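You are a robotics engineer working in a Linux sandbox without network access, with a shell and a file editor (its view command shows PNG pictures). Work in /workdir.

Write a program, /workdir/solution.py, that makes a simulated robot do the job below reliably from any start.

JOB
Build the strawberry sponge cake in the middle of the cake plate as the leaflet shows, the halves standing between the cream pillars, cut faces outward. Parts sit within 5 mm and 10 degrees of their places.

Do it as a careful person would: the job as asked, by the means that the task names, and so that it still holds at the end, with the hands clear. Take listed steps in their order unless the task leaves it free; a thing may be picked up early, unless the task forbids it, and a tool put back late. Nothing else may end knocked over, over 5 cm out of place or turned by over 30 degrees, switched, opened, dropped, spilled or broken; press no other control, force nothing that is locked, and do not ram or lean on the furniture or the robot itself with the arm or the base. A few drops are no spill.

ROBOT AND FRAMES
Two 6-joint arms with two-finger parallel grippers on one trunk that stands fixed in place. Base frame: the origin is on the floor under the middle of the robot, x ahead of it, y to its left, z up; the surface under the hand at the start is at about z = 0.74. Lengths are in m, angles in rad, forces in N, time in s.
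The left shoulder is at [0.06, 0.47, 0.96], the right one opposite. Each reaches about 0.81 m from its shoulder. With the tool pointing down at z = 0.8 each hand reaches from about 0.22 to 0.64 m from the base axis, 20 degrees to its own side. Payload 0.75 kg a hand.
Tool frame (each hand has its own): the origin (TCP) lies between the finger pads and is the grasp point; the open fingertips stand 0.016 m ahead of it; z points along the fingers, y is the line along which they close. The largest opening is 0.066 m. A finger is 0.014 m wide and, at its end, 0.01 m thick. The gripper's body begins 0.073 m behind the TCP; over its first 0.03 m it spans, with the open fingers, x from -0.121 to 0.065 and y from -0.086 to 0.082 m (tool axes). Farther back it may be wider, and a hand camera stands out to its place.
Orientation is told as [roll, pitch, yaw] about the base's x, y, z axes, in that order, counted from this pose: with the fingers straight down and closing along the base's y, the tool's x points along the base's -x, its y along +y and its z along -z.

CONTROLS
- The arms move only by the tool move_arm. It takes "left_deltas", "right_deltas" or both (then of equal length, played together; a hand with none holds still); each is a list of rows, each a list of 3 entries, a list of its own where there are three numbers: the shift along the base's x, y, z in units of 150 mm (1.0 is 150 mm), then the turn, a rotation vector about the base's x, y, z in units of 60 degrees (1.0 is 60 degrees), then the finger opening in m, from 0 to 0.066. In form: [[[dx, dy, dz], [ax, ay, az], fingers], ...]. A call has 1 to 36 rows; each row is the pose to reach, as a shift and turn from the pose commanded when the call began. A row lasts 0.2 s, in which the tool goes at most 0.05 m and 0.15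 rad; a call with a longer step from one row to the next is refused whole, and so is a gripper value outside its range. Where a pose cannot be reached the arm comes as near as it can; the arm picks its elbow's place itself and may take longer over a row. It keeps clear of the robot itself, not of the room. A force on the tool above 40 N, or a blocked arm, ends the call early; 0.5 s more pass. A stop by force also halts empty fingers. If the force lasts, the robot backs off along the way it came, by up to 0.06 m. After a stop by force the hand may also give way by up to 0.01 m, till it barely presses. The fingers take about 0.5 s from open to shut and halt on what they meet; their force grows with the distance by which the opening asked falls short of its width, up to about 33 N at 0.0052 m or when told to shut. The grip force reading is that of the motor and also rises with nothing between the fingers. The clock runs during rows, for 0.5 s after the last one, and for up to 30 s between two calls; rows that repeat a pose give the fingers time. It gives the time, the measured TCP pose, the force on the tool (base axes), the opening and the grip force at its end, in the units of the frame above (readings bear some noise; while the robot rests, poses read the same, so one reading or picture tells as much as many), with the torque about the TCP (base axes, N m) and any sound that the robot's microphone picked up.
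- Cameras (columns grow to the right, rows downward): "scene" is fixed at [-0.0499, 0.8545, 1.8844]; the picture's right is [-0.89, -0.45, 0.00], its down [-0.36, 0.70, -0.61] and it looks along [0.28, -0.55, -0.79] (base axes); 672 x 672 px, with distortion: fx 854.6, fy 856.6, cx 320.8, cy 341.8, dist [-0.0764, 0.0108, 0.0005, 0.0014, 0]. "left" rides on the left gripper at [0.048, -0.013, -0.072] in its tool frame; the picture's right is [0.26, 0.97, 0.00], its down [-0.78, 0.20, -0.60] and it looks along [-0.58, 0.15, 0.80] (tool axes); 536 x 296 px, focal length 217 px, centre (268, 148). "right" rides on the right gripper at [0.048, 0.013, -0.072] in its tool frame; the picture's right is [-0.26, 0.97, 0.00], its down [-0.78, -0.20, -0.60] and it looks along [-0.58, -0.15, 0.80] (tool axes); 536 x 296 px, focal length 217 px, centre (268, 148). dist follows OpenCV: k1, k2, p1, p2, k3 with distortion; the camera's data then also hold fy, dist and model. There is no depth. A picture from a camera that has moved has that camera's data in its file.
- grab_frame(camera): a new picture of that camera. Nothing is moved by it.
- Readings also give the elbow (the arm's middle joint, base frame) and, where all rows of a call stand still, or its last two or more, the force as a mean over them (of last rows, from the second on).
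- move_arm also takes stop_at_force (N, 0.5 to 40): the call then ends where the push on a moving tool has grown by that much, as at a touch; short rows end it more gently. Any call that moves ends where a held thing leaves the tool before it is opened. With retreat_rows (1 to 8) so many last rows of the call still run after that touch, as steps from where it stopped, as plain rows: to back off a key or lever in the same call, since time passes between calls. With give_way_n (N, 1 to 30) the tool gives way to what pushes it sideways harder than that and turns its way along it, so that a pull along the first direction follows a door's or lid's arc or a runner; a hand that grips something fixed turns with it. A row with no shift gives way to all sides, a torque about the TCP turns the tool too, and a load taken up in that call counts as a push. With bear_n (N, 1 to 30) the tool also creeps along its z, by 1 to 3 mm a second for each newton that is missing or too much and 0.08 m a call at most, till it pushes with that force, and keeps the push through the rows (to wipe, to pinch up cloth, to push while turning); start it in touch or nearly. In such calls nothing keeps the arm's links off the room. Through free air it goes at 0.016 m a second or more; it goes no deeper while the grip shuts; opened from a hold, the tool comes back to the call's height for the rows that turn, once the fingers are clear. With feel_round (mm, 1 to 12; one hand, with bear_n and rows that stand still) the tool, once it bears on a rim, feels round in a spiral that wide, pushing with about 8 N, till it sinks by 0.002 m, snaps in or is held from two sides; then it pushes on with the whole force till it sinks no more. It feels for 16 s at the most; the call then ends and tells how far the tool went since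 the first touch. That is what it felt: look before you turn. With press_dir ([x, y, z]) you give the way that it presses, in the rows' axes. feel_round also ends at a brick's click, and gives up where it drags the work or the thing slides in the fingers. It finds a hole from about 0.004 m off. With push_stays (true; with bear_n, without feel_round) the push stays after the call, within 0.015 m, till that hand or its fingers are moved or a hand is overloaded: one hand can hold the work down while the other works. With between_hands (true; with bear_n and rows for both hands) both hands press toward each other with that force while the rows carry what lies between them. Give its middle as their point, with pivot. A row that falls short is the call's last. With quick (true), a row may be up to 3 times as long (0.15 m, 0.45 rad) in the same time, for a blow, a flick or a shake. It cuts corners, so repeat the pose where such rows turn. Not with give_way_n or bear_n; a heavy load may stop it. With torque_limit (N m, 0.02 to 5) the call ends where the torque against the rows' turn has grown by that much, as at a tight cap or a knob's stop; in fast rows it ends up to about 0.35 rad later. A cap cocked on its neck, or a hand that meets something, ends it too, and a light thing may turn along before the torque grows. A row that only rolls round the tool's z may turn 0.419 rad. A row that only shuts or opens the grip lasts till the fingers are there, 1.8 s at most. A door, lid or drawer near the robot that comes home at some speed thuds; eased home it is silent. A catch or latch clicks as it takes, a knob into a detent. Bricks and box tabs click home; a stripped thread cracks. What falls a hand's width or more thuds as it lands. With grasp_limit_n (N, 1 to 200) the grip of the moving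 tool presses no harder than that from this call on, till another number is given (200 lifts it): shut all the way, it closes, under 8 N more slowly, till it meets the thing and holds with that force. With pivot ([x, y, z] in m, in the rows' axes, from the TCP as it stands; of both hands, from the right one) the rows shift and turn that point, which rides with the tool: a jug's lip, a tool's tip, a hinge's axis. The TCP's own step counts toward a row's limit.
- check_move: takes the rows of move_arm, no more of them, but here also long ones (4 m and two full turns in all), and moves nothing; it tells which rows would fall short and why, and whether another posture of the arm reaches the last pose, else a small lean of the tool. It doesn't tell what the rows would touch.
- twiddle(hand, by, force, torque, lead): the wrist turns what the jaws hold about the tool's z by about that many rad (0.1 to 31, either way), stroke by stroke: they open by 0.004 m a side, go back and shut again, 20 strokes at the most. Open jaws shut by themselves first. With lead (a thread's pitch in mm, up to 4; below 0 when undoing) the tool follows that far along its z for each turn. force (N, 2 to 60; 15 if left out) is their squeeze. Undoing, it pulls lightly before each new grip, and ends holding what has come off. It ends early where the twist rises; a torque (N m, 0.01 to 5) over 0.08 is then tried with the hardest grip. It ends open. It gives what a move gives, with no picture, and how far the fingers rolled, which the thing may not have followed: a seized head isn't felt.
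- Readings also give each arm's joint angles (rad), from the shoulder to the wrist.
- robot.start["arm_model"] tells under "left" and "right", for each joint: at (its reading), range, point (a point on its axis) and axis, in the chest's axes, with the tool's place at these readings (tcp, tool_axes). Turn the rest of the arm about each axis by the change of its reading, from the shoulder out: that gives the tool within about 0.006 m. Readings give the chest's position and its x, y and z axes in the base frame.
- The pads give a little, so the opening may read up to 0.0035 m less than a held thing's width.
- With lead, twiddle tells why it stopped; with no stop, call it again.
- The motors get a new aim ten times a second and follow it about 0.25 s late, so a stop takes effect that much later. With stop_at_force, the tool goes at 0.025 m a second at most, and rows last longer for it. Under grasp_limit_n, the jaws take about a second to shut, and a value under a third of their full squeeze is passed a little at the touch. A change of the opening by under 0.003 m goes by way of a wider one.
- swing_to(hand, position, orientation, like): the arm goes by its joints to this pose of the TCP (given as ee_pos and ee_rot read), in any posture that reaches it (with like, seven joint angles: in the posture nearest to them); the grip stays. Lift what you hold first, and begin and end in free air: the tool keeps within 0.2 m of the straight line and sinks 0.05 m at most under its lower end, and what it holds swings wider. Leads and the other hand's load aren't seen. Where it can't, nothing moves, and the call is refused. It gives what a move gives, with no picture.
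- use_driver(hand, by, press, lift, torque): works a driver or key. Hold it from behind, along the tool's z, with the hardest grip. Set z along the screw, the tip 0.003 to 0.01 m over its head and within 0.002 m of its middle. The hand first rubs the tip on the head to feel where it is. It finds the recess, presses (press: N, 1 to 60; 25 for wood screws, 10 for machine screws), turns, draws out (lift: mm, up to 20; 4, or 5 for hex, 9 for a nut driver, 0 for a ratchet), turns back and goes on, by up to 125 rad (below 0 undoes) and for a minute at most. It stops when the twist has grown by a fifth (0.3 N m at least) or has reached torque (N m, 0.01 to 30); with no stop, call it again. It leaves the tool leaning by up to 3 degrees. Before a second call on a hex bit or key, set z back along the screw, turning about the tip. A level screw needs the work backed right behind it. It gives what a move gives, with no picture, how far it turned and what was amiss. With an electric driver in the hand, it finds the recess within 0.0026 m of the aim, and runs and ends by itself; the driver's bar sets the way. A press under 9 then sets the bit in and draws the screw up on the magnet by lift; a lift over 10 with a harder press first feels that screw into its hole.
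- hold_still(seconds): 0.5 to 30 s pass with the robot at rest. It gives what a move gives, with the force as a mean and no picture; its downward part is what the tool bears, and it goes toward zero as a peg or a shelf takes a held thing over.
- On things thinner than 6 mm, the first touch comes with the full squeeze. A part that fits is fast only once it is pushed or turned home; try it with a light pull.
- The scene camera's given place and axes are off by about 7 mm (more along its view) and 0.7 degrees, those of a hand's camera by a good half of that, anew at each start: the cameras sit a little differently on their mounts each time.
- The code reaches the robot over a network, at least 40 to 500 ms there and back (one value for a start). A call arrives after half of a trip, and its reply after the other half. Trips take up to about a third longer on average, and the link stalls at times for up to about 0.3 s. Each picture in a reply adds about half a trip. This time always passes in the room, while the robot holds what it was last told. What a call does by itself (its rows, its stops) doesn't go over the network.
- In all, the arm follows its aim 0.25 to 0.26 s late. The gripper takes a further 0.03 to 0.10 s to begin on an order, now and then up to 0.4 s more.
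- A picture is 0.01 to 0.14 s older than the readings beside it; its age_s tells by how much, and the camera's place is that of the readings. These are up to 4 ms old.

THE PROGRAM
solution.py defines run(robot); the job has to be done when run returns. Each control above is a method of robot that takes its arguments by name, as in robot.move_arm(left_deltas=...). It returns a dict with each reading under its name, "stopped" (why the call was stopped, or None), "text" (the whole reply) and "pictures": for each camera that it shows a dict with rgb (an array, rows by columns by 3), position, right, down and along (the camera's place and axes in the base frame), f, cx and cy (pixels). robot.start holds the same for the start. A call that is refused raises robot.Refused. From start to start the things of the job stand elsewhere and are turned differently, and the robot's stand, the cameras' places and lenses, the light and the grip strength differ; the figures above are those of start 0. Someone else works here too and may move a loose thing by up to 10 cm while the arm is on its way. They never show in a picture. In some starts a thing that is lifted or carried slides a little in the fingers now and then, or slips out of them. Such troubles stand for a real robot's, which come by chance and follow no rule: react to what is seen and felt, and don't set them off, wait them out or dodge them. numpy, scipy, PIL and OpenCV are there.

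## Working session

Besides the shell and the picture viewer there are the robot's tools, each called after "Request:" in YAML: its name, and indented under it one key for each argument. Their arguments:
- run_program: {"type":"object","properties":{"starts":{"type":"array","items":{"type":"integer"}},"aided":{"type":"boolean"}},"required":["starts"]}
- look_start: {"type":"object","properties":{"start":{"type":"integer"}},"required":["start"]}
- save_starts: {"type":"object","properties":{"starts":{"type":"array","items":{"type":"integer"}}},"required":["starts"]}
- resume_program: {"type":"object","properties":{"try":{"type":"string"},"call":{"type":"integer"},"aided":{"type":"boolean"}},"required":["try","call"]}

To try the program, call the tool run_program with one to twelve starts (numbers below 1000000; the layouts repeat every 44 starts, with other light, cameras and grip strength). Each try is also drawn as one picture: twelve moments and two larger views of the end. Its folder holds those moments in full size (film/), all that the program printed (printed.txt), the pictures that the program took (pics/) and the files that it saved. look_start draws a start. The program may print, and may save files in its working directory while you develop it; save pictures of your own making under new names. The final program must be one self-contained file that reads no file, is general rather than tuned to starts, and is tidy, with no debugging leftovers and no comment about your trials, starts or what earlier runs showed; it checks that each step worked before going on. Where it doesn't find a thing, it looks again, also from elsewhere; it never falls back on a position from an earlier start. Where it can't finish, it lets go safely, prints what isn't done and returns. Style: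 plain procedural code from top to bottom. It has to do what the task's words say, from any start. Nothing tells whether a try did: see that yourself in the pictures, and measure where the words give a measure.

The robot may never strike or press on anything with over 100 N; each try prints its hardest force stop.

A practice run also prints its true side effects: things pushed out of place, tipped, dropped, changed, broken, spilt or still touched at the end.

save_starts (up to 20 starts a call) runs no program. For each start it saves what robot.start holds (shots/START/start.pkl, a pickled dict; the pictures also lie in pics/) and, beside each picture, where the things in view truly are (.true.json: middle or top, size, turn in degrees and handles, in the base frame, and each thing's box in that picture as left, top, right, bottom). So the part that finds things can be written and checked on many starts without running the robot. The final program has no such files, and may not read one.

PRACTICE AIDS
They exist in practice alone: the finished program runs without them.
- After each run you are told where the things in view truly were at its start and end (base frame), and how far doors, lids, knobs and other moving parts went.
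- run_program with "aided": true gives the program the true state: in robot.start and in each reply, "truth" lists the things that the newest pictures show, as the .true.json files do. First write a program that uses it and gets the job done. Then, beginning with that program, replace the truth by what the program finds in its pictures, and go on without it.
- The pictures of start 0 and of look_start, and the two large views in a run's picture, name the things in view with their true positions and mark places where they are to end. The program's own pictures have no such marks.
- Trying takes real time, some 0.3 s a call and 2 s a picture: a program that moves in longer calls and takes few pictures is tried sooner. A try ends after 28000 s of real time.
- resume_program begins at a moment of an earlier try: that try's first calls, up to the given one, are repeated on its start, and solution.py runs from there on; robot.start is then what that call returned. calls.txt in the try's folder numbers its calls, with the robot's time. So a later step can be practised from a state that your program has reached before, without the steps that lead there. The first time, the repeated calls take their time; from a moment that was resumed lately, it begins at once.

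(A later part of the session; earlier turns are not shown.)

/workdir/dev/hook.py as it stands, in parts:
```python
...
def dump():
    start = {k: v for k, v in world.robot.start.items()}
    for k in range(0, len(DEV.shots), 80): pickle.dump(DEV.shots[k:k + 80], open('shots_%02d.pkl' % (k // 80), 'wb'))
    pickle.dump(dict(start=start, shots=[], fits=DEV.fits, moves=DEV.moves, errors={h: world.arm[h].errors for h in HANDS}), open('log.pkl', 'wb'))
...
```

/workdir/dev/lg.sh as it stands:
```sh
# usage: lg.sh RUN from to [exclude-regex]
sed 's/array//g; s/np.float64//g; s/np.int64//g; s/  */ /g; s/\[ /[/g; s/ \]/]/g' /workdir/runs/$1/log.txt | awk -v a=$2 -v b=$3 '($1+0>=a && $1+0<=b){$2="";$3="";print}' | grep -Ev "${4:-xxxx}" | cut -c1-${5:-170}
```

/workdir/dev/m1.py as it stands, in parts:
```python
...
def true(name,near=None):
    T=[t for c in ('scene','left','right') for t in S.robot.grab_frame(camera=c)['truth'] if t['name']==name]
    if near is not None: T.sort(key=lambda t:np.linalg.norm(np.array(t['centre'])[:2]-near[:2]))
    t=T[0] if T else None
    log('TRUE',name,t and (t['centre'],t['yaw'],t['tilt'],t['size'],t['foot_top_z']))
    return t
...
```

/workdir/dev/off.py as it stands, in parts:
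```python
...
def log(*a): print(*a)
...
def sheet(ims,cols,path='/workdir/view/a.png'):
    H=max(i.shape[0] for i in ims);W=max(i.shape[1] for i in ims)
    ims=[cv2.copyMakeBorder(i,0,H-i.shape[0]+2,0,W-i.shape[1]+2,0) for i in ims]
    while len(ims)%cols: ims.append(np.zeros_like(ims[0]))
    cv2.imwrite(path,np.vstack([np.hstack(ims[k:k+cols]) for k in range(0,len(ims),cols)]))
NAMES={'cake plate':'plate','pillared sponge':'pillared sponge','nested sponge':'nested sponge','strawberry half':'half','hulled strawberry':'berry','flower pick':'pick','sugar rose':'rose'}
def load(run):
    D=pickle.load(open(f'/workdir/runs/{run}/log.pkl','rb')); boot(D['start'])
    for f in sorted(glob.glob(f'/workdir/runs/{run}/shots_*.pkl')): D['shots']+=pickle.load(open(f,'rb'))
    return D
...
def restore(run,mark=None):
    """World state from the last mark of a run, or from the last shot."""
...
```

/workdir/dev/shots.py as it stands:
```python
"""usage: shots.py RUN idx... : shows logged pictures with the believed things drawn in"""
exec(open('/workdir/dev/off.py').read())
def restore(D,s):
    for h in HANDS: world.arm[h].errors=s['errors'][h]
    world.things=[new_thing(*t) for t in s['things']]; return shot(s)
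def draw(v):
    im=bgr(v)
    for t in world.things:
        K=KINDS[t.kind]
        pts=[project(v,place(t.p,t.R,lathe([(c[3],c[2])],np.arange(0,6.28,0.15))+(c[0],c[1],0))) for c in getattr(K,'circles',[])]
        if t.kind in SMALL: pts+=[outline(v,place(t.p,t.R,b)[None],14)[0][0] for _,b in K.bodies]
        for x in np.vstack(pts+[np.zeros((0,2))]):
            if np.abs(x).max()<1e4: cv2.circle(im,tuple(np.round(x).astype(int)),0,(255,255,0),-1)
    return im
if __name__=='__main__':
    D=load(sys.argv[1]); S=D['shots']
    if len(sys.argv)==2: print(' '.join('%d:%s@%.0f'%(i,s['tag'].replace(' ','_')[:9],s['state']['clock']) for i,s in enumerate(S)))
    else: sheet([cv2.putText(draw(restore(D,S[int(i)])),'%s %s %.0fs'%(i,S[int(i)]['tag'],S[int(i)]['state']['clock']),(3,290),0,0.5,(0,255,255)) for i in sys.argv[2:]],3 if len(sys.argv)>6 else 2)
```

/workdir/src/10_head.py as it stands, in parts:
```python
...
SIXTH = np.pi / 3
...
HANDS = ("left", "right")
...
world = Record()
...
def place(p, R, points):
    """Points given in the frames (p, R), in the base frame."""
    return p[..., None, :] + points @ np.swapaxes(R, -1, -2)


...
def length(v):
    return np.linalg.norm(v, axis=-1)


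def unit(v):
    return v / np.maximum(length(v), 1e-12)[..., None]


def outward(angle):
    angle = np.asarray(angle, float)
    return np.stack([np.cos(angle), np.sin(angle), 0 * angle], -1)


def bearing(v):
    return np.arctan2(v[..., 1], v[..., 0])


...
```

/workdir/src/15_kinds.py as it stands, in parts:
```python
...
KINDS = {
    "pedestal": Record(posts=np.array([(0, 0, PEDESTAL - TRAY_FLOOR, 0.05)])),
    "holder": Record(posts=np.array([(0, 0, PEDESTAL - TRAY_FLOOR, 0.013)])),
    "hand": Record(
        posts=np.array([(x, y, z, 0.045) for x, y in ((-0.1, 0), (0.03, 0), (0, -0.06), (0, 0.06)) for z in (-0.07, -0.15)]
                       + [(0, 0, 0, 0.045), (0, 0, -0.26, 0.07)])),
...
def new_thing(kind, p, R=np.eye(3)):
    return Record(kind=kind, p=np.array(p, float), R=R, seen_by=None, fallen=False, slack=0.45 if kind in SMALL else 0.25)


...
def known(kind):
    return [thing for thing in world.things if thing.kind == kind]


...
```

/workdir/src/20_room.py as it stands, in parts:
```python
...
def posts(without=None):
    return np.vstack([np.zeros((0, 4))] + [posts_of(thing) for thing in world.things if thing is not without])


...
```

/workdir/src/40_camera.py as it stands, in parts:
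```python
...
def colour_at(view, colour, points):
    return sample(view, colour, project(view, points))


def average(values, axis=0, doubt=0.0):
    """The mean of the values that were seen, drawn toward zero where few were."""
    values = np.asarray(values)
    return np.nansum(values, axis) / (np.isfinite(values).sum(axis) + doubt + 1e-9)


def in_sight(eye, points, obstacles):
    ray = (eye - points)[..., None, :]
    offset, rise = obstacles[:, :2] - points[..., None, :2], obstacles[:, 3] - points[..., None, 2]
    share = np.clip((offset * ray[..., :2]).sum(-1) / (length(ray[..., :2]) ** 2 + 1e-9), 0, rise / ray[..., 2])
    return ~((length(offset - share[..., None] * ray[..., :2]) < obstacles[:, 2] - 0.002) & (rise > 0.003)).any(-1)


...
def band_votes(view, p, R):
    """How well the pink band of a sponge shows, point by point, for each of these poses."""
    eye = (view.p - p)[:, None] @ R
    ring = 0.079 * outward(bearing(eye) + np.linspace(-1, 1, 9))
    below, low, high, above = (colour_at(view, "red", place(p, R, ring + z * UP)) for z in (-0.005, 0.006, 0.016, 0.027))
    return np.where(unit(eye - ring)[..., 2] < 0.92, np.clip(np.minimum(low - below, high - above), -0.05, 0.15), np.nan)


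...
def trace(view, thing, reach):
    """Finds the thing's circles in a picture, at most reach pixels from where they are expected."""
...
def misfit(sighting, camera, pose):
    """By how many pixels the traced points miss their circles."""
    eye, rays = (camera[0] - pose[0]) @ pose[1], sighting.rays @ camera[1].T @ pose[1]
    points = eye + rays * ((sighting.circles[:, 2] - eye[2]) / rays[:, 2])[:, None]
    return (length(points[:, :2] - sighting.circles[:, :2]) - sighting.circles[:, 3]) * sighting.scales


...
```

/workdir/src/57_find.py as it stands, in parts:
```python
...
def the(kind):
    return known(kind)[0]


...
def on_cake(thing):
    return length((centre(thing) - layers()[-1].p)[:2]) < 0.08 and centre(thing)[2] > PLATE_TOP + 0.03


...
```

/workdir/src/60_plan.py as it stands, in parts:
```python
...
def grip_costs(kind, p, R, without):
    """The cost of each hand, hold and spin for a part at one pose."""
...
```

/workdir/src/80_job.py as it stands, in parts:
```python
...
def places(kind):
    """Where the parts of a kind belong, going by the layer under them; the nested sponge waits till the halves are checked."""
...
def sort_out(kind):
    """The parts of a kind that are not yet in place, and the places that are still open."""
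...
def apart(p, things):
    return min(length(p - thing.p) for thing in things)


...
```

```bash
cd /workdir; sh dev/lg.sh 018_start55 460 1100 "counts|sight|confirm|grasp|put |unturned|OFFSET|other" 130 | tail -24; echo; sh dev/lg.sh 018_start65 150 520 "counts|confirm|grasp|put |unturned|other" 140 | head -60
```

```text
787.9   examine left half 0.76 [1.3 1.9 0.6] tilt 97
787.9   plan half left 13.3 [433.7 375.1 748.7] [382.3 293.3 748.7] None
822.1   examine left half 0.77 [0.1 -1.6 -1.3] tilt 93
822.1   plan half left 15.1 [384.4 292.4 746.1] [384.3 294.1 746.1] None
850.5   examine left half 0.76 [-1.3 -1.6 0.3] tilt 91
850.5   plan half left 15.1 [383.4 292.8 745.9] [364.7 244.4 745.9] None
878.7   examine left half 0.59 [-2.5 0.4 -7.8] tilt 119
878.7   plan half left 90.0 [359.8 250.1 759.9] [362.3 249.7 759.9] None
907.1   examine left half 0.70 [-0.9 5. 6.9] tilt 99
907.1   plan half left 15.1 [365.5 248.7 748.4] [366.4 243.7 748.4] None
935.7   examine left half 0.74 [-0.7 -2. 0.3] tilt 95
935.7   plan half left 15.1 [363.3 241.8 746.4] [364. 243.8 746.4] None
964.6   examine left half 0.74 [-1.1 -1.3 -0.] tilt 87
964.6   plan half left 15.1 [362.8 243.5 744.] [363.9 244.8 744.] None
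978.0   STOPPED stopped in row 4 (left hand): the held thing left the tool; the commanded pose is now the measured one
979.2   ASTRAY [-3.2 -1.3 -32.8] [-0.4 -0.4 -0.1]
979.2   BAD GRIP 0.0
979.2   LOST the half is not held as it should be
1043.5   stock [0, 0, 0, 0]
1043.5   plan half left 3.6 [359.4 254.7 744.] [308.3 -60. 740.] None
1056.8   examine left half 0.48 [6. 7. -14.4] tilt 125
1056.8   plan half left 87.8 [352.6 255.4 761.] [421.8 390.2 761.] None
1087.2   examine left half 0.77 [-0.3 0.5 8.] tilt 95
1087.2   plan half left 15.0 [433.8 374.3 747.3] [384.1 293.8 747.3] None

152.9   INJECTED DROP pillared sponge 7 17 [610.7 154.6 905.7]
157.1   BAD GRIP 0.0
157.1   LOST the pillared sponge is not held as it should be
174.5   sight left [('pil', ([46.5, 132.8]), (0.4))]
174.5   FALLEN [614.1 153.9 764.2] tilt 10.0
174.5   plan pillared sponge left 0.8 [614.1 153.9 764.2] [543.7 -15.9 750.] None
203.1   sight left [('pla', ([0.3, 0.2]), (-0.0)), ('pil', ([1.5, -1.]), (-0.5))]
203.1   OFFSET 0.33
203.1   MARK half call 120
203.1   plan pillared sponge right 0.9 [545.2 -16.9 750.] [508.7 19.7 750.] None
217.6   sight right [('pla', ([-0.6, 0.2]), (-0.0)), ('pil', ([-1.1, -0.3]), (-0.5))]
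217.6   plan pillared sponge right 0.8 [544.1 -17.2 750.] [508.1 20. 750.] None
244.3   sight right [('pla', ([-0.5, -0.2]), (-0.0)), ('pil', ([-0.8, 1.9]), (0.5))]
244.3   OFFSET 10.35
244.3   plan half left 0.7 [398.8 461.8 740.] [446.4 56.4 780.] None
257.6   sight left [('pla', ([0.6, 0.7]), (-0.0)), ('pil', ([0.6, 0.]), (0.5))]
257.6   plan half left 0.7 [398.8 461.8 740.] [447. 56.4 780.] None
266.1   examine left half 0.62 [1.7 -0.3 0.] tilt 0
266.1   plan half left 0.7 [400.8 461.9 740.] [447. 56.4 780.] None
298.2   examine left half 0.43 [0.6 -1.5 0.] tilt 0
298.2   OFFSET 0.32
298.2   plan half left 1.4 [492.1 382.5 744.] [507.3 91.9 780.] None
307.1   examine left half 0.74 [1.9 -0.3 0.] tilt 0
307.1   plan half left 1.4 [493.6 383.2 744.] [507.3 91.9 780.] None
335.8   examine left half 0.47 [-0.1 0.2 0.] tilt 0
335.8   OFFSET 0.05
335.8   plan pillared sponge left 0.8 [507.9 21.9 750.] [508.1 20.3 750.] ((0), (5))
363.6   sight left [('pla', ([0.2, -0.9]), (-0.0)), ('pil', ([1.7, -3.9]), (-60.5))]
363.6   OFFSET 9.37
363.6   plan half left 2.2 [650.5 444.1 740.] [448.9 -18. 780.] None
370.2   examine left half 0.61 [1. -1. 0.] tilt 0
370.2   plan half left 2.2 [651. 443.7 740.] [448.9 -18. 780.] None
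402.3   examine left half 0.46 [-0.4 -2.1 0.] tilt 0
402.3   OFFSET 0.42
402.3   plan pillared sponge left -4.3 [509.8 16.4 750.] [508.4 19.4 750.] ((0), (5))
433.8   sight left [('pla', ([0.1, 0.1]), (-0.0)), ('pil', ([1.1, -1.9]), (-119.5))]
433.8   OFFSET 9.57
433.8   plan half left 2.3 [457.5 154.5 744.] [449.2 -18. 780.] None
439.8   examine left half 0.66 [0. 1.4 0.] tilt 0
439.8   plan half left 2.3 [457.9 155.2 744.] [449.2 -18. 780.] None
469.9   examine left half 0.43 [0.9 1.8 0.] tilt 0
469.9   OFFSET 0.39
469.9   plan pillared sponge right 0.9 [509.5 17.5 750.] [508.4 19.5 750.] ((2), (3))
486.5   sight right [('pla', ([-0.7, 0.5]), (-0.0)), ('pil', ([-0.8, 1.]), (-120.0))]
486.5   plan pillared sponge right -0.1 [508.7 18.5 750.] [507.7 20. 750.] ((2), (3))
514.6   sight right [('pla', ([-0.2, -0.4]), (-0.0)), ('pil', ([0.6, 0.6]), (-60.0))]
514.6   OFFSET 10.03
514.6   plan pillared sponge left -0.5 [508.3 20.6 750.] [507.6 19.7 750.] ((0), (5))
```

```bash
cd /workdir; sh dev/lg.sh 018_start65 515 1150 "counts|confirm|grasp|put |unturned|other" 130 | head -80
```

```text
528.6   sight left [('pla', ([0.9, 0.3]), (-0.0)), ('pil', ([0.8, -0.]), (-60.0))]
528.6   plan pillared sponge left -1.5 [509.2 20.6 750.] [508.4 20. 750.] ((0), (5))
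555.8   sight left [('pla', ([-0.1, -0.4]), (-0.0)), ('pil', ([1.5, -0.7]), (-120.0))]
555.8   OFFSET 9.74
555.8   plan pillared sponge left 0.9 [509.9 19.3 750.] [508.3 19.6 750.] ((1), (2))
582.6   sight left [('pla', ([-1. , 0.7]), (-0.0)), ('pil', ([-0.2, -1.7]), (-60.5))]
582.6   OFFSET 9.56
582.6   plan pillared sponge left -1.4 [508.1 17.9 750.] [507.4 20.3 750.] ((0), (5))
610.1   sight left [('pla', ([1. , -0.5]), (-0.0)), ('pil', ([1. , -0.4]), (-120.0))]
610.1   OFFSET 10.01
610.1   plan pillared sponge right 1.0 [508.4 19.9 750.] [508.3 19.8 750.] ((2), (3))
623.6   sight right [('pla', ([-0.4, -0.1]), (-0.0)), ('pil', ([-0.9, 0.9]), (-119.5))]
623.6   plan pillared sponge right 0.0 [507.5 20.8 750.] [507.9 19.7 750.] ((2), (3))
653.4   sight right [('pla', ([-0.4, 0.1]), (-0.0)), ('pil', ([-1.3, 2.5]), (-59.5))]
653.4   OFFSET 10.47
653.4   plan pillared sponge left -0.7 [506.7 22.2 750.] [507.5 19.7 750.] ((5), (0))
667.2   sight left [('pla', ([0.9, -0.]), (-0.0)), ('pil', ([1.3, -0.1]), (-60.5))]
667.2   plan pillared sponge left -1.6 [507.9 22.1 750.] [508.4 19.7 750.] ((5), (0))
693.6   sight left [('pla', ([0.4, 0.1]), (-0.0)), ('pil', ([2.9, -0.6]), (1.0))]
693.6   OFFSET 9.54
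693.6   plan pillared sponge left 1.0 [511.3 19.1 750.] [508.7 19.8 750.] ((5), (0))
720.4   sight left [('pla', ([-0.1, 0.1]), (-0.0)), ('pil', ([1.8, -1.5]), (59.5))]
720.4   OFFSET 9.50
720.4   plan half left 1.6 [438.6 452.7 740.] [511.1 88.2 780.] None
727.3   examine left half 0.57 [1. -0.4 0.] tilt 0
727.3   plan half left 1.6 [439.8 452.5 740.] [511.1 88.2 780.] None
760.1   examine left half 0.39 [1.8 -0.1 0.] tilt 0
760.1   OFFSET 0.36
760.1   plan pillared sponge right 1.2 [510.5 18.3 750.] [508.6 19.8 750.] ((0), (5))
774.1   sight right [('pla', ([-1. , -0.2]), (-0.0)), ('pil', ([-0.6, 0.1]), (59.5))]
774.1   plan pillared sponge right 0.3 [509.9 18.3 750.] [507.6 19.7 750.] ((0), (5))
801.5   sight right [('pla', ([-0.3, 0.1]), (-0.0)), ('pil', ([1.5, 0.2]), (0.0))]
801.5   OFFSET 9.76
801.5   plan pillared sponge right 0.9 [509.2 19.9 750.] [507.4 19.8 750.] ((1), (0))
828.2   sight right [('pla', ([0.4, -0.2]), (-0.0)), ('pil', ([0., -0.]), (-59.5))]
828.2   OFFSET 10.08
828.2   plan pillared sponge left -0.6 [507.4 19.8 750.] [507.8 19.7 750.] ((5), (0))
842.3   sight left [('pla', ([0.5, -0.2]), (-0.0)), ('pil', ([1. , -0.2]), (-59.5))]
842.3   plan pillared sponge left -1.5 [508.4 19.7 750.] [508.3 19.4 750.] ((5), (0))
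869.1   sight left [('pla', ([0.2, 0.5]), (-0.0)), ('pil', ([0.9, 0.2]), (0.5))]
869.1   OFFSET 9.86
869.1   plan pillared sponge left 1.2 [509.2 19.6 750.] [508.4 19.9 750.] ((0), (5))
898.9   sight left [('pla', ([-0.2, -0.6]), (-0.0)), ('pil', ([1.4, -2.8]), (-60.0))]
898.9   OFFSET 9.46
898.9   plan pillared sponge left -1.4 [509.9 17.1 750.] [508.3 19.3 750.] ((0), (5))
926.9   sight left [('pla', ([0.1, 0.4]), (-0.0)), ('pil', ([1.3, -3.6]), (-120.0))]
926.9   OFFSET 9.28
926.9   plan pillared sponge right 1.1 [509.6 15.7 750.] [508.4 19.7 750.] ((2), (3))
940.8   sight right [('pla', ([-0.8, 0.2]), (-0.0)), ('pil', ([-0.9, 0.5]), (-121.0))]
940.8   plan pillared sponge right 0.1 [508.8 16.2 750.] [507.6 19.9 750.] ((2), (3))
969.8   sight right [('pla', ([-0.2, -0.1]), (-0.0)), ('pil', ([-1.7, 1.8]), (-59.5))]
969.8   OFFSET 10.49
969.8   plan pillared sponge left -0.7 [505.9 21.7 750.] [507.5 19.8 750.] ((5), (0))
984.1   sight left [('pla', ([1.3, -0.5]), (-0.0)), ('pil', ([1.2, -0.6]), (-60.0))]
984.1   plan pillared sponge left -1.6 [507.1 21.1 750.] [508.7 19.2 750.] ((5), (0))
1012.0   sight left [('pla', ([-0.3, 0.5]), (-0.0)), ('pil', ([1.2, -1.8]), (0.5))]
1012.0   OFFSET 9.47
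1012.0   plan pillared sponge left 1.4 [509.9 17.4 750.] [508.4 19.7 750.] ((5), (4))
1040.1   sight left [('pla', ([0. , -0.2]), (-0.0)), ('pil', ([1.9, -1.9]), (-60.0))]
1040.1   OFFSET 9.49
1040.1   plan pillared sponge left -1.4 [510.4 17.8 750.] [508.5 19.6 750.] ((0), (5))
1067.5   sight left [('pla', ([-0.2, 0.2]), (-0.0)), ('pil', ([-0., 1.]), (-119.5))]
1067.5   OFFSET 10.09
1067.5   plan pillared sponge left 1.0 [508.5 20.6 750.] [508.3 19.8 750.] ((1), (2))
1095.0   sight left [('pla', ([0.7, -0.1]), (-0.0)), ('pil', ([0.9, -0.9]), (-60.0))]
1095.0   OFFSET 9.87
1095.0   plan pillared sponge left -1.4 [509.2 18.9 750.] [509. 19.7 750.] ((0), (5))
1122.6   sight left [('pla', ([-0.8, 0.1]), (-0.0)), ('pil', ([0.9, -0.3]), (-120.5))]
1122.6   OFFSET 9.71
1122.6   plan pillared sponge left 0.8 [510. 19.4 750.] [508.3 19.8 750.] ((1), (2))
1149.7   sight left [('pla', ([0.1, 0.2]), (-0.0)), ('pil', ([-1.2, 0.7]), (-59.5))]
1149.7   OFFSET 10.25
1149.7   plan pillared sponge left -1.7 [507.1 20.5 750.] [508.4 20. 750.] ((5), (0))
```

```bash
cd /workdir; cat > dev/k2.py <<'E'
exec(open('/workdir/dev/off.py').read())
D=restore('018_start65',-1); S=D['shots']
for t0 in (402.3,433.8,469.9,514.6,555.8,582.6,610.1,653.4,693.6,720.4,760.1,801.5,828.2,869.1):
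    s=[s for s in S if s['state']['clock']>t0+0.2][0]
    world.things=[new_thing(*t) for t in s['things']]
    for h in HANDS: world.arm[h].errors=s['errors'][h]
    everywhere, others = places("half"), world.things
    loose,goals=sort_out('half')
    world.things = [thing for thing in others if thing.kind != "half"]
    costs = np.array([(grip_costs("half", spot.p, spot.R, None).min((1, 2)) + (0, 1.5)) for spot in everywhere])
    world.things=others
    sp=the('pillared sponge')
    o=np.argsort([bearing(x.p-sp.p) for x in everywhere])
    print(t0,sp.p*1e3,' '.join('%4.0f:%s%s'%(np.degrees(bearing(everywhere[k].p-sp.p)),costs[k].round(1),'O' if apart(everywhere[k].p,goals)<0.01 else 'x') for k in o))
E
python3 dev/k2.py
```

```text
402.3 [509.83  16.44 750.  ] -150:[1.7 4.4]x  -90:[inf 3.5]O  -30:[ inf 19.8]O   30:[ 3. inf]x   90:[1.1 inf]x  150:[16.5 23.1]O
433.8 [509.5   17.54 750.  ] -150:[1.7 4.5]O  -90:[inf 3.5]O  -30:[ inf 19.9]x   30:[2.8 inf]x   90:[18.2  inf]O  150:[0.9 3.9]x
469.9 [509.5   17.54 750.  ] -150:[1.7 4.5]x  -90:[inf 3.5]O  -30:[ inf 19.9]x   30:[2.8 inf]x   90:[18.2  inf]O  150:[0.9 3.9]x
514.6 [508.31  20.63 750.  ] -150:[1.6 4.5]x  -90:[inf 3.6]x  -30:[ inf 19.9]O   30:[2.7 inf]x   90:[ 1. inf]x  150:[16.5 23.2]O
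555.8 [509.88  19.29 750.  ] -150:[1.6 4.5]x  -90:[inf 3.6]O  -30:[inf 20.]x   30:[2.8 inf]x   90:[18.2  inf]O  150:[0.8 4. ]x
582.6 [508.12  17.92 750.  ] -150:[1.6 4.4]x  -90:[inf 3.5]x  -30:[ inf 19.8]O   30:[2.8 inf]x   90:[ 1. inf]x  150:[16.5 23.1]O
610.1 [508.38  19.91 750.  ] -150:[1.6 4.5]x  -90:[inf 3.6]O  -30:[ inf 19.9]x   30:[2.7 inf]x   90:[18.2  inf]O  150:[0.8 4. ]x
653.4 [506.66  22.21 750.  ] -150:[1.5 4.5]x  -90:[inf 3.6]x  -30:[inf 20.]O   30:[2.6 inf]x   90:[0.9 inf]x  150:[16.4 23.2]O
693.6 [511.25  19.06 750.  ] -149:[16.6 23.8]O  -89:[inf 3.7]x  -29:[ inf 20.1]x   31:[2.8 inf]O   91:[1.1 inf]x  151:[0.9 4. ]x
720.4 [510.54  18.25 750.  ] -151:[1.7 4.5]x  -91:[ inf 18.5]O  -31:[ inf 19.9]x   29:[2.9 inf]x   89:[1.1 inf]O  149:[0.9 4. ]x
760.1 [510.54  18.25 750.  ] -151:[1.7 4.5]x  -91:[ inf 18.5]O  -31:[ inf 19.9]x   29:[2.9 inf]x   89:[1.1 inf]x  149:[0.9 4. ]x
801.5 [509.16  19.9  750.  ] -150:[16.5 23.6]O  -90:[inf 3.6]x  -30:[ inf 19.9]x   30:[2.8 inf]x   90:[ 1. inf]x  150:[0.8 4. ]x
828.2 [507.39  19.82 750.  ] -149:[1.6 4.5]x  -89:[inf 3.6]x  -29:[ inf 19.9]x   31:[2.7 inf]x   91:[ 1. inf]x  151:[16.5 23.1]O
869.1 [509.2   19.64 750.  ] -149:[16.5 23.7]O  -89:[inf 3.6]x  -29:[inf 20.]x   31:[2.7 inf]x   91:[ 1. inf]x  151:[0.8 4. ]x
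```

```bash
cd /workdir; cat > dev/k3.py <<'E'
exec(open('/workdir/dev/off.py').read())
import collections
out=[]
for d in sorted(glob.glob('runs/01[3-8]*')):
    if not os.path.exists(d+'/log.pkl'): continue
    D=load(d[5:]); S=D['shots']; seen={}
    for i,s in enumerate(S):
        for t in s['truth'] or []:
            k=NAMES.get(t['name'])
            if k in ('half','berry','pick') and t.get('tilt',0)>8 and t['centre'][2]<0.86 and 'held' not in s['tag']:
                seen.setdefault((k,tuple(np.round(t['centre'],2)),t['tilt']//4),[]).append((i,t))
    C=collections.Counter()
    for key,l in seen.items():
        t=l[0][1]; C[(key[0],t['tilt'],t['foot_top_z'][0],round((t['foot_top_z'][1]-t['foot_top_z'][0])*1e3))]+=1
    if C: print(d[5:],dict(C))
E
python3 dev/k3.py
```

```text
018_start49 {('berry', 112, 0.731, 49): 1, ('berry', 100, 0.734, 45): 1, ('berry', 112, 0.734, 42): 2, ('pick', 79, 0.733, 44): 1}
018_start50 {('half', 12, 0.744, 34): 1, ('pick', 85, 0.735, 33): 1, ('pick', 86, 0.734, 35): 1}
018_start52 {('half', 90, 0.74, 16): 1, ('half', 90, 0.744, 16): 6}
018_start54 {('berry', 100, 0.734, 45): 3}
018_start55 {('half', 90, 0.74, 16): 1, ('half', 90, 0.744, 16): 6}
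018_start57 {('pick', 90, 0.836, 27): 1, ('pick', 94, 0.834, 32): 1}
018_start60 {('berry', 112, 0.729, 45): 1, ('berry', 112, 0.733, 45): 1}
018_start64 {('berry', 100, 0.73, 45): 1, ('berry', 100, 0.734, 45): 2, ('pick', 86, 0.739, 26): 2}
018_start65 {('pick', 85, -0.009, 33): 1}
018_start71 {('pick', 86, 0.735, 26): 1}
```

```bash
cd /workdir; for r in runs/01[4-8]*; do [ -f $r/log.txt ] && grep -H -B1 -A0 "left the tool" $r/log.txt | grep -v "^--" | sed 's/runs.//; s/.log.txt//; s/  */ /g' | cut -c1-130; done | head -60
```

```text
014_start15- 301.6 418 21 grasp left pillared sponge miss [-0.2 -0.7 -1.5] gap 51.7 moved [-0. -0.1 -0.2] tilt 30 h 57 [-1.2 1.2 -
014_start15: 303.4 425 21 STOPPED stopped in row 7 (left hand): the held thing left the tool; the commanded pose is now the measur
017_start29- 861.1 1068 70 grasp left half miss [-3.6 0.2 -6.5] tilt 45 h 25 [1.8 0.1 1.3] [-0.9 0.2 -2.9]
017_start29: 863.5 1073 70 STOPPED stopped in row 5 (left hand): the held thing left the tool; the commanded pose is now the measu
017_start29-1473.8 1944 111 grasp right berry miss [ 1.1 -0.5 0.5] tilt 7 h 27 [-0.4 0.2 -0.7] [-1.2 0. -0.5]
017_start29:1476.2 1950 111 STOPPED stopped in row 6 (right hand): the held thing left the tool; the commanded pose is now the mea
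017_start48- 164.4 266 23 grasp left pillared sponge miss [ 1. -0.9 -0.3] tilt 15 h 58 [-1.8 1. -0.7] [ 0.4 -0.9 -1.8]
017_start48: 165.8 271 23 STOPPED stopped in row 6 (left hand): the held thing left the tool; the commanded pose is now the measur
017_start48- 736.6 990 54 grasp right nested sponge miss [-0.7 0.6 1.3] tilt 45 h 48 [-0.1 0. -2. ] [-0.3 1.1 -1.3]
017_start48: 739.9 1000 55 STOPPED stopped in row 9 (right hand): the held thing left the tool; the commanded pose is now the meas
017_start66- 756.1 1078 73 grasp right nested sponge miss [ 0.1 -1. -0.4] tilt 15 h 50 [0.2 0.4 0.6] [-0.9 0.3 -0.8]
017_start66: 759.3 1089 73 STOPPED stopped in row 11 (right hand): the held thing left the tool; the commanded pose is now the mea
018_start50-1376.6 2170 137 grasp right berry miss [-0.3 0.5 -0.1] tilt 15 h 27 [0.6 0.9 1.8] [ 0.1 0.4 -0.3]
018_start50:1378.9 2180 137 STOPPED stopped in row 6 (right hand): the held thing left the tool; the commanded pose is now the mea
018_start52-1351.8 2242 201 grasp left half miss [-1.2 0.8 -1.2] tilt 0 h 15 [-0.5 0.5 -1.2] [ 3.1 -1.4 2.3]
018_start52:1354.0 2247 201 STOPPED stopped in row 4 (left hand): the held thing left the tool; the commanded pose is now the meas
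018_start55- 976.2 1542 178 grasp left half miss [-0.1 0.3 -2.1] tilt 8 h 18 [ 0.6 -0.3 0.6] [ 0.7 -2.7 0.7]
018_start55: 978.0 1547 178 STOPPED stopped in row 4 (left hand): the held thing left the tool; the commanded pose is now the meas
```

```bash
cd /workdir; for s in 49 57; do echo == $s; t=$(grep "INJECTED DROP pick" runs/018_start$s/log.txt | awk '{print $1-1}'); sh dev/lg.sh 018_start$s $t 9000 "counts|END|sight" 150 | head -30; done; python3 - <<'E'
exec(open('/workdir/dev/off.py').read())
import json,collections
C=collections.Counter()
for f in glob.glob('/workdir/shots/*/pics/*scene*.true.json')+glob.glob('/workdir/shots/*/*scene*.true.json'):
    J=json.load(open(f)); J=J if isinstance(J,list) else J.get('things',J)
    for t in J:
        if t['name']=='sugar rose': C[t.get('tilt')]+=1
print(C)
E
```

```text
== 49
1727.7   INJECTED DROP pick 8 11 [384.5 52.8 987.7]
1733.4   BAD GRIP 0.0
1733.4   LOST the pick is not held as it should be
1799.9   stock [0, 0, 0, 0]
1799.9   plan pick right 6.5 [350.8 228.4 745.6] [367.4 15.7 791.] None
1809.3   examine right pick 0.54 [1.2 0.9 -1.3] tilt 78
1809.3   plan pick left 18.8 [352.5 229.4 745.6] [367.4 15.7 791.] None
1824.2   plan pick left 16.8 [352.5 229.4 745.6] [367.6 16.2 791.] None
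1830.8   examine left pick 0.55 [-0.2 -0.5 0.9] tilt 78
1830.8   plan pick right 16.3 [351.9 229.2 747.] [367.6 16.2 791.] None
1843.9   plan pick right 16.3 [351.9 229.2 747.] [367.4 15.6 791.] None
1855.3   examine right pick 0.41 [3.5 0.6 -3.1] tilt 80
1855.3   plan pick left 28.7 [351.1 231.6 746.5] [367.4 15.6 791.] None
1870.2   plan pick left 27.0 [351.1 231.6 746.5] [367.9 16. 791.] None
1877.2   examine left pick 0.34 [-1.7 -2.6 -5.2] tilt 86
== 57
1164.1   INJECTED DROP pick 8 10 [457. 57. 987.3]
1170.9   BAD GRIP 0.0001
1170.9   LOST the pick is not held as it should be
1245.1   stock [0, 0, 0, 0]
1260.2   examine left pick 0.26 [-3.9 4.8 7.6] tilt 79
1260.2   plan pick left 24.8 [470.3 60.9 844.7] [460.3 44.5 791.] None
1268.9   plan pick left 24.8 [469.9 61.6 844.7] [460. 45.1 791.] None
1275.6   confirm 0.17 [-2.1 -0. 0.] 0.0
1281.2   grasp left pick miss [0. -0.1 -0.6] tilt 33 h 84 [0.2 -0. -0.4] [-0.4 0.5 0.5]
1283.6   BAD GRIP 0.0
1283.6   LOST the pick is not held as it should be
1357.1   stock [0, 0, 0, 0]
1373.9   other 0.23 0.24 0.0783205091508599
1373.9   examine left pick 0.23 [1.3 -4.7 4.1] tilt 85
Counter({64: 1})
```

```bash
cd /workdir; for s in 50 53 54 60 64 71; do echo == $s; sh dev/lg.sh 018_start$s 0 9000 | grep -E "INJ|LOST|STOPPED|FALLEN|ASTRAY|SOUND|END" | grep -v "not held as" | cut -c1-110; done
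```

```text
== 50
428.1   INJECTED DROP pillared sponge 5 18 [596.5 195.6 904.]
490.4   FALLEN [598.1 199.6 774.8] tilt 2.3
878.0   INJECTED DROP half 6 17 [444.9 158.2 845.9]
1378.9   STOPPED stopped in row 6 (right hand): the held thing left the tool; the commanded pose is now the me
1381.2   ASTRAY [-6.7 -1.9 -15.9] [0.8 -2.1 -0.1]
1663.7   INJECTED DROP pick 5 12 [516.5 109.3 984.1]
1794.6   LOST the pick does not go into its place
1798.6   ASTRAY [2.8 -3.4 126.5] [0.3 -0.6 1.6]
2023.3   END [('plate', ([486.4, -58.8, 740.]), 0), ('pillared sponge', ([486.6, -57.7, 750.]), 119), ('half',
== 53
171.3   INJECTED DROP pillared sponge 4 17 [585.8 348.8 908.2]
195.5   FALLEN [583.6 351. 774.1] tilt 2.3
600.5   INJECTED DROP nested sponge 9 17 [555.2 -46.3 903.4]
662.5   FALLEN [564.3 -64.1 751.2] tilt 1.2
1201.0   LOST a berry is not where it was
1447.0   END [('plate', ([502.1, 91.4, 740.]), 0), ('pillared sponge', ([501. , 90.6, 750.]), -121), ('half', 
== 54
448.1   INJECTED DROP half 9 23 [406.2 238.3 852.9]
955.7   INJECTED DROP nested sponge 9 15 [523.7 -110.3 893.9]
1031.5   FALLEN [525.7 -106. 777.1] tilt 29.2
1206.3   INJECTED DROP berry 6 15 [470.1 -220.8 878.3]
1877.8   END [('plate', ([456.8, 14.6, 740.]), 0), ('pillared sponge', ([457.7, 16.6, 750.]), 120), ('half', (
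== 60
207.5   INJECTED DROP pillared sponge 11 20 [487.2 6. 924.8]
242.7   FALLEN [492.4 6.1 750.7] tilt 3.7
777.5   INJECTED DROP half 2 7 [403. 6.4 857.3]
1371.8   INJECTED DROP berry 11 15 [396.2 -159.7 898.5]
1754.3   INJECTED DROP rose 9 21 [497.7 -438.3 926.3]
1979.6   END [('plate', ([423.7, -88.8, 740.]), 0), ('pillared sponge', ([422., -88., 750.]), -120), ('half', 
== 64
407.0   INJECTED DROP half 10 20 [505.5 337.4 884.]
836.6   INJECTED DROP nested sponge 8 16 [567.5 -104.1 894.4]
897.3   FALLEN [570.5 -101.7 750.8] tilt 7.8
953.2   INJECTED DROP berry 6 13 [484.7 -132.5 878.8]
1697.2   INJECTED DROP pick 3 11 [496.1 296.6 967.6]
1945.1   END [('plate', ([502. , 97.4, 740.]), 0), ('pillared sponge', ([503.5, 98.5, 750.]), -121), ('half', 
== 71
159.4   INJECTED DROP pillared sponge 17 19 [472.4 24.9 859.]
173.4   FALLEN [477. 22.4 749.6] tilt 3.1
362.8   INJECTED DROP half 3 7 [416.5 -5.9 855.3]
737.2   INJECTED DROP nested sponge 3 13 [529.2 -250.2 879.8]
797.8   FALLEN [529.9 -248.1 773.9] tilt 0.3
1059.3   INJECTED DROP berry 12 21 [480.9 -171.7 920.5]
1218.0   INJECTED DROP pick 6 12 [475.7 166.5 984.8]
1408.1   INJECTED DROP rose 34 38 [436.5 -342.2 827.5]
1567.6   END [('plate', ([473.7, 25.5, 740.]), 0), ('pillared sponge', ([473.3, 24.8, 750.]), -119), ('half', 
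```

```bash
cd /workdir; cat runs/017*/log.txt runs/018*/log.txt | grep " confirm " | grep -v "\[" | awk '{print $NF}' | sort -n | uniq -c | head -40 | tr '\n' ';'; cat > dev/k4.py <<'E'
exec(open('/workdir/dev/shots.py').read().split('if __name__')[0])
def visible(view,thing):
    n=0
    for x, y, z, radius, colour, look in KINDS[thing.kind].circles:
        ring = outward(np.linspace(0, 2 * np.pi, max(12, int(800 * radius)), endpoint=False))
        points, out = place(thing.p, thing.R, radius * ring + (x, y, z)), ring @ thing.R.T
        good=in_sight(view.p, points, posts(without=thing)) & (length(points - view.p) < 0.5)&np.isfinite(colour_at(view,'red',points))
        if look in ("top", "foot"): good &= (unit(view.p - points) * out).sum(-1) > 0.35
        n+=good.sum()
    return n
rows=[]
for d in sorted(glob.glob('runs/01[78]*')):
    D=load(d[5:]); S=D['shots']; clocks=np.array([s['state']['clock'] for s in S])
    L=[l for l in open(d+'/log.txt') if ' sight ' in l]
    for l in L[::2] if len(L)>60 else L:
        t=float(l.split()[0]); i=int(np.argmin(np.abs(clocks-t)))
        if i+1>=len(S) or 'held' in S[i+1]['tag']: continue
        V=[restore(D,S[k]) for k in (i-1,i)]; world.things=[new_thing(*x) for x in S[i+1]['things']]
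        for kind in ('plate','pillared sponge','nested sponge'):
            if "'%s'"%kind[:3] in l and known(kind):
                th=the(kind); c=0
                for v in V:
                    s=trace(v,th,2); c+=(np.abs(misfit(s,(v.p,v.R),(th.p,th.R)))<1.5).sum() if len(s.rays) else 0
                top=kind[:3] in l[l.rfind("('"):]
                rows.append((d[5:],t,kind,top,c,sum(visible(v,th) for v in V),sum(on_cake(x) for x in known('berry'))))
pickle.dump(rows,open('/tmp/k4.pkl','wb'))
for kind in ('plate','pillared sponge','nested sponge'):
    for top in (True,False):
        r=[x for x in rows if x[2]==kind and x[3]==top]
        if not r: continue
        f=np.array([x[4]/max(1,x[5]) for x in r]); print(kind,top,len(r),np.percentile(f,[0,1,5,25,50,95]))
        if top or kind=='plate': print('  ',[r[k][:2]+r[k][4:] for k in np.argsort(f)[:14]])
E
python3 dev/k4.py | sed 's/np.int64//g'
```

```text
      1 0.018;      1 0.021;      3 0.022;      1 0.024;      2 0.026;      1 0.027;      2 0.028;      1 0.029;      1 0.030;      2 0.031;      3 0.032;      2 0.035;      1 0.036;      2 0.039;      3 0.044;      2 0.045;      4 0.046;      3 0.047;      1 0.048;      1 0.049;      3 0.050;      2 0.051;      2 0.053;      3 0.054;      4 0.055;      1 0.056;      1 0.057;      1 0.059;      5 0.060;      1 0.061;      4 0.062;      2 0.063;      3 0.064;      3 0.065;      1 0.066;      5 0.067;      4 0.068;      4 0.069;      1 0.070;      4 0.071;plate True 25 [0.72 0.72 0.72 0.74 0.76 0.79]
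   [('017_start29', 212.5, (173), (241), (0)), ('018_start45', 148.5, (160), (222), (0)), ('017_start62', 137.1, (166), (229), (0)), ('018_start50', 406.1, (162), (223), (0)), ('017_start70', 132.2, (161), (221), (0)), ('017_start61', 133.7, (168), (230), (0)), ('018_start49', 200.3, (161), (219), (0)), ('017_start59', 163.5, (169), (228), (0)), ('018_start60', 174.9, (165), (222), (0)), ('017_start69', 141.7, (171), (230), (0)), ('017_start66', 141.2, (173), (231), (0)), ('017_start48', 146.8, (168), (224), (0)), ('018_start55', 134.8, (174), (230), (0)), ('018_start64', 144.3, (169), (223), (0))]
plate False 426 [0.42 0.45 0.52 0.65 0.87 0.98]
   [('018_start50', 1043.6, (22), (53), (0)), ('017_start70', 232.5, (37), (89), (0)), ('017_start70', 386.4, (34), (77), (0)), ('018_start60', 879.7, (24), (54), (0)), ('018_start45', 244.6, (33), (74), (0)), ('017_start69', 464.9, (37), (82), (0)), ('018_start50', 968.5, (28), (61), (0)), ('017_start69', 551.0, (31), (67), (0)), ('017_start59', 474.2, (40), (86), (0)), ('017_start70', 539.7, (31), (66), (0)), ('018_start60', 750.8, (24), (51), (0)), ('018_start45', 406.0, (34), (72), (0)), ('017_start70', 610.3, (28), (58), (0)), ('017_start59', 817.3, (29), (60), (0))]
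pillared sponge True 314 [0.22 0.5  0.89 0.95 0.98 1.  ]
   [('018_start71', 173.4, (14), (64), (0)), ('018_start57', 196.8, (22), (61), (0)), ('018_start45', 188.6, (21), (57), (0)), ('018_start53', 195.5, (29), (60), (0)), ('018_start49', 246.8, (40), (62), (0)), ('018_start54', 927.5, (48), (65), (0)), ('018_start71', 431.4, (50), (62), (0)), ('017_start47', 725.4, (56), (66), (0)), ('018_start54', 336.6, (56), (65), (0)), ('018_start60', 287.6, (50), (58), (0)), ('018_start65', 1930.2, (53), (61), (0)), ('018_start54', 369.4, (58), (66), (0)), ('017_start56', 630.5, (58), (66), (0)), ('017_start56', 170.2, (58), (66), (0))]
pillared sponge False 145 [0.   0.   0.02 0.83 1.   1.  ]
nested sponge True 176 [0.24 0.24 0.26 0.41 0.65 0.97]
   [('018_start45', 1027.6, (45), (189), (0)), ('018_start45', 929.3, (47), (192), (0)), ('018_start45', 1075.0, (47), (192), (0)), ('018_start45', 845.9, (47), (191), (0)), ('018_start45', 881.3, (48), (192), (0)), ('018_start45', 905.2, (48), (192), (0)), ('018_start45', 978.4, (49), (192), (0)), ('018_start45', 1063.7, (49), (191), (0)), ('018_start45', 1098.1, (49), (190), (0)), ('018_start45', 1039.2, (50), (192), (0)), ('018_start45', 892.6, (51), (191), (0)), ('018_start45', 1086.5, (51), (190), (0)), ('018_start45', 989.8, (52), (191), (0)), ('018_start45', 940.9, (53), (190), (0))]
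```

```bash
cd /workdir; for r in runs/018*; do grep " confirm " $r/log.txt | grep -v "\[" | awk '{print $NF}' | sort -n | head -3 | tr '\n' ' '; echo -n "| "; done; echo; python3 - <<'E'
import pickle,numpy as np
rows=pickle.load(open('/tmp/k4.pkl','rb'))
r=[x for x in rows if x[2]=='nested sponge' and x[3] and x[0]!='018_start45']
for nb in range(7):
    a=[x for x in r if x[6]==nb]
    if a: print(nb,len(a),'ratio',np.percentile([x[4]/x[5] for x in a],[0,10,50,100]).round(2),'count',np.percentile([x[4] for x in a],[0,10,50,100]),'vis',np.percentile([x[5] for x in a],[0,50,100]), [(x[0][4:],x[1]) for x in sorted(a,key=lambda x:x[4]/x[5])[:3]])
E
```

```text
0.018 0.021 0.022 | 0.192 0.197 0.199 | 0.200 0.200 0.200 | 0.200 0.200 0.200 | 0.200 0.200 0.200 | 0.200 0.200 0.200 | 0.200 0.200 | 0.200 0.200 0.200 | 0.182 0.197 0.200 | 0.200 0.200 0.200 | 0.200 0.200 0.200 | 0.200 0.200 0.200 | 
0 67 ratio [0.65 0.89 0.95 0.98] count [137.  174.6 181.  204. ] vis [157. 191. 212.] [('start49', 800.8), ('start57', 711.9), ('start64', 927.5)]
1 5 ratio [0.79 0.8  0.83 0.85] count [149.  149.4 150.  155. ] vis [177. 182. 190.] [('start69', 1066.0), ('start56', 804.3), ('start64', 1190.7)]
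2 9 ratio [0.76 0.77 0.8  0.82] count [139.  146.2 150.  162. ] vis [182. 188. 197.] [('start50', 1462.2), ('start69', 1130.0), ('start29', 1569.2)]
3 5 ratio [0.6  0.61 0.65 0.7 ] count [105.  105.4 109.  123. ] vis [167. 168. 176.] [('start64', 1381.7), ('start56', 953.5), ('start53', 1084.8)]
4 9 ratio [0.52 0.56 0.63 0.75] count [ 85.   95.4 111.  133. ] vis [164. 172. 178.] [('start60', 1475.8), ('start56', 1011.9), ('start61', 1222.0)]
5 10 ratio [0.45 0.45 0.51 0.62] count [70.  72.7 82.  99. ] vis [154. 160. 172.] [('start71', 1125.1), ('start53', 1265.4), ('start64', 1616.2)]
6 46 ratio [0.33 0.35 0.42 0.57] count [50. 53. 64. 88.] vis [134. 153. 171.] [('start50', 1753.6), ('start57', 1268.9), ('start54', 1748.9)]
```

```bash
cd /workdir; cat > dev/k5.py <<'E'
exec(open('/workdir/dev/shots.py').read().split('if __name__')[0])
rows=[]
for d in sorted(glob.glob('runs/01[78]*')):
    D=load(d[5:]); S=D['shots']; clocks=np.array([s['state']['clock'] for s in S])
    L=[l for l in open(d+'/log.txt') if ' sight ' in l]
    for l in L[::3] if len(L)>60 else L:
        t=float(l.split()[0]); i=int(np.argmin(np.abs(clocks-t)))
        if i+1>=len(S) or 'held' in S[i+1]['tag']: continue
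        V=[restore(D,S[k]) for k in (i-1,i)]; world.things=[new_thing(*x) for x in S[i+1]['things']]
        for kind in ('pillared sponge','nested sponge'):
            if kind[:3] in l[l.rfind("('"):] and known(kind):
                th=the(kind); sh=np.vstack([np.zeros(3)]+[r*outward(np.arange(6)*SIXTH) for r in (0.02,0.056)])
                b=average(np.hstack([band_votes(v,th.p+sh,np.tile(th.R,(len(sh),1,1))) for v in V]),1,doubt=2)
                rows.append((d[5:],t,kind,round(float(b[0]),3),round(float(b[1:7].max()),3),round(float(b[7:].max()),3)))
for kind in ('pillared sponge','nested sponge'):
    r=[x for x in rows if x[2]==kind and not (x[0]=='018_start45' and x[1]>820)]
    print(kind,np.percentile([x[3:] for x in r],[0,1,5,50,95,100],axis=0).T.round(3).tolist()); print(sorted(r,key=lambda x:x[3])[:8])
print([x[3] for x in rows if x[0]=='018_start45' and x[1]>820])
E
python3 dev/k5.py
```

```text
pillared sponge [[0.056, 0.078, 0.1, 0.113, 0.124, 0.132], [-0.007, -0.005, -0.004, 0.003, 0.013, 0.031], [-0.009, -0.008, -0.006, 0.003, 0.016, 0.028]]
[('018_start45', 188.6, 'pillared sponge', 0.056, 0.008, -0.008), ('018_start71', 173.4, 'pillared sponge', 0.061, 0.003, -0.006), ('018_start60', 242.7, 'pillared sponge', 0.075, 0.001, 0.006), ('018_start57', 196.8, 'pillared sponge', 0.079, 0.004, -0.002), ('018_start53', 195.5, 'pillared sponge', 0.083, 0.008, 0.018), ('018_start50', 490.4, 'pillared sponge', 0.088, 0.014, 0.01), ('018_start45', 156.6, 'pillared sponge', 0.095, 0.002, 0.013), ('018_start45', 481.0, 'pillared sponge', 0.095, 0.004, 0.013)]
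nested sponge [[-0.006, 0.088, 0.096, 0.117, 0.13, 0.134], [-0.015, -0.008, -0.004, 0.006, 0.018, 0.025], [-0.011, -0.009, -0.005, 0.01, 0.027, 0.037]]
[('018_start54', 1031.5, 'nested sponge', -0.006, 0.016, 0.016), ('017_start48', 900.0, 'nested sponge', 0.088, -0.004, 0.011), ('017_start69', 1419.5, 'nested sponge', 0.088, 0.01, 0.004), ('017_start69', 886.1, 'nested sponge', 0.091, 0.015, 0.003), ('017_start69', 1244.1, 'nested sponge', 0.091, 0.015, 0.015), ('017_start48', 1080.4, 'nested sponge', 0.092, -0.002, 0.016), ('017_start69', 1610.5, 'nested sponge', 0.092, -0.001, 0.033), ('017_start68', 1197.9, 'nested sponge', 0.095, 0.009, 0.037)]
[0.016, -0.016, 0.008, -0.001, -0.019, 0.007, -0.016, 0.013, -0.02, 0.001, 0.013, 0.012, -0.014, 0.008, 0.007, 0.012, -0.015, -0.019, 0.009, -0.017, -0.02, 0.008, -0.016, 0.012]
```

```bash
cd /workdir; sh dev/lg.sh 018_start54 955 1075 | cut -c1-150; python3 dev/shots.py 018_start54 | tr ' ' '\n' | awk -F@ '$2>955 && $2<1060' | tr '\n' ' '
```

```text
955.7   INJECTED DROP nested sponge 9 15 [523.7 -110.3 893.9]
961.5   BAD GRIP 0.0
961.5   LOST the nested sponge is not held as it should be
974.1   counts [5 11]
983.6   counts [9 21]
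1031.5   counts [73 72]
1031.5   sight right [('nes', ([61.6, -115.3]), (4.2))]
1031.5   FALLEN [525.7 -106. 777.1] tilt 29.2
1031.5   plan nested sponge right 2.1 [525.7 -106. 777.1] [561.9 -323.8 774.] None
1041.6   confirm 0.200
1047.6   grasp right nested sponge miss [-0.3 0. -1.1] tilt 8 h 49 [0.3 0.2 2.7] [-1. -0.2 -1.6]
1061.5   put miss [1.3 -0.2 -0.3] gap 38.3 38.3 tilt 30 [-0.7 -0. -5.] [-0.1 0.1 -3.] [0. -0.8 0.3]
1073.2   counts [92 92]
1073.2   sight right [('nes', ([-1.6, 0.7]), (-0.6))]
1073.2   OFFSET 0.35
1073.2   in place nested sponge ['0.35']
1073.2   MARK pillared sponge call 519
1073.2   MARK half call 519
1073.2   MARK pillared sponge call 519
1073.2   in place pillared sponge ['0.46']
123:nested_sp@970 124:nested_sp@974 125:nested_sp@980 126:nested_sp@984 127:nested_sp@992 128:nested_sp@996 129:nested_sp@1000 130:nested_sp@1003 131:nested_sp@1007 132:nested_sp@1011 133:nested_sp@1014 134:nested_sp@1018 135:nested_sp@1028 136:nested_sp@1032 137:nested_sp@1042 
```

```bash
cd /workdir; cat > dev/k6.py <<'E'
exec(open('/workdir/dev/shots.py').read().split('if __name__')[0])
D=load('018_start54'); S=D['shots']; V=[restore(D,S[k]) for k in (135,136)]; world.things=[new_thing(*x) for x in S[137]['things']]
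th=the('nested sponge'); print(th.p,th.R); print([band_votes(v,th.p[None],th.R[None]) for v in V]); print([t for t in S[136]['truth'] if 'nested' in t['name']])
sheet([draw(v) for v in V],2)
E
python3 dev/k6.py
```

```text
[ 0.53 -0.11  0.78] [[ 0.97  0.04  0.25]
 [ 0.07  0.9  -0.42]
 [-0.24  0.43  0.87]]
[array([[  nan,   nan,   nan,   nan,   nan,   nan,   nan,   nan, -0.02]], dtype=float32), array([[nan, nan, nan, nan, nan, nan, nan, nan, nan]], dtype=float32)]
[{'name': 'nested sponge', 'centre': [0.533, -0.115, 0.798], 'size': [0.16, 0.158, 0.046], 'yaw': -93.0, 'tilt': 29, 'foot_top_z': [0.724, 0.871]}]
```

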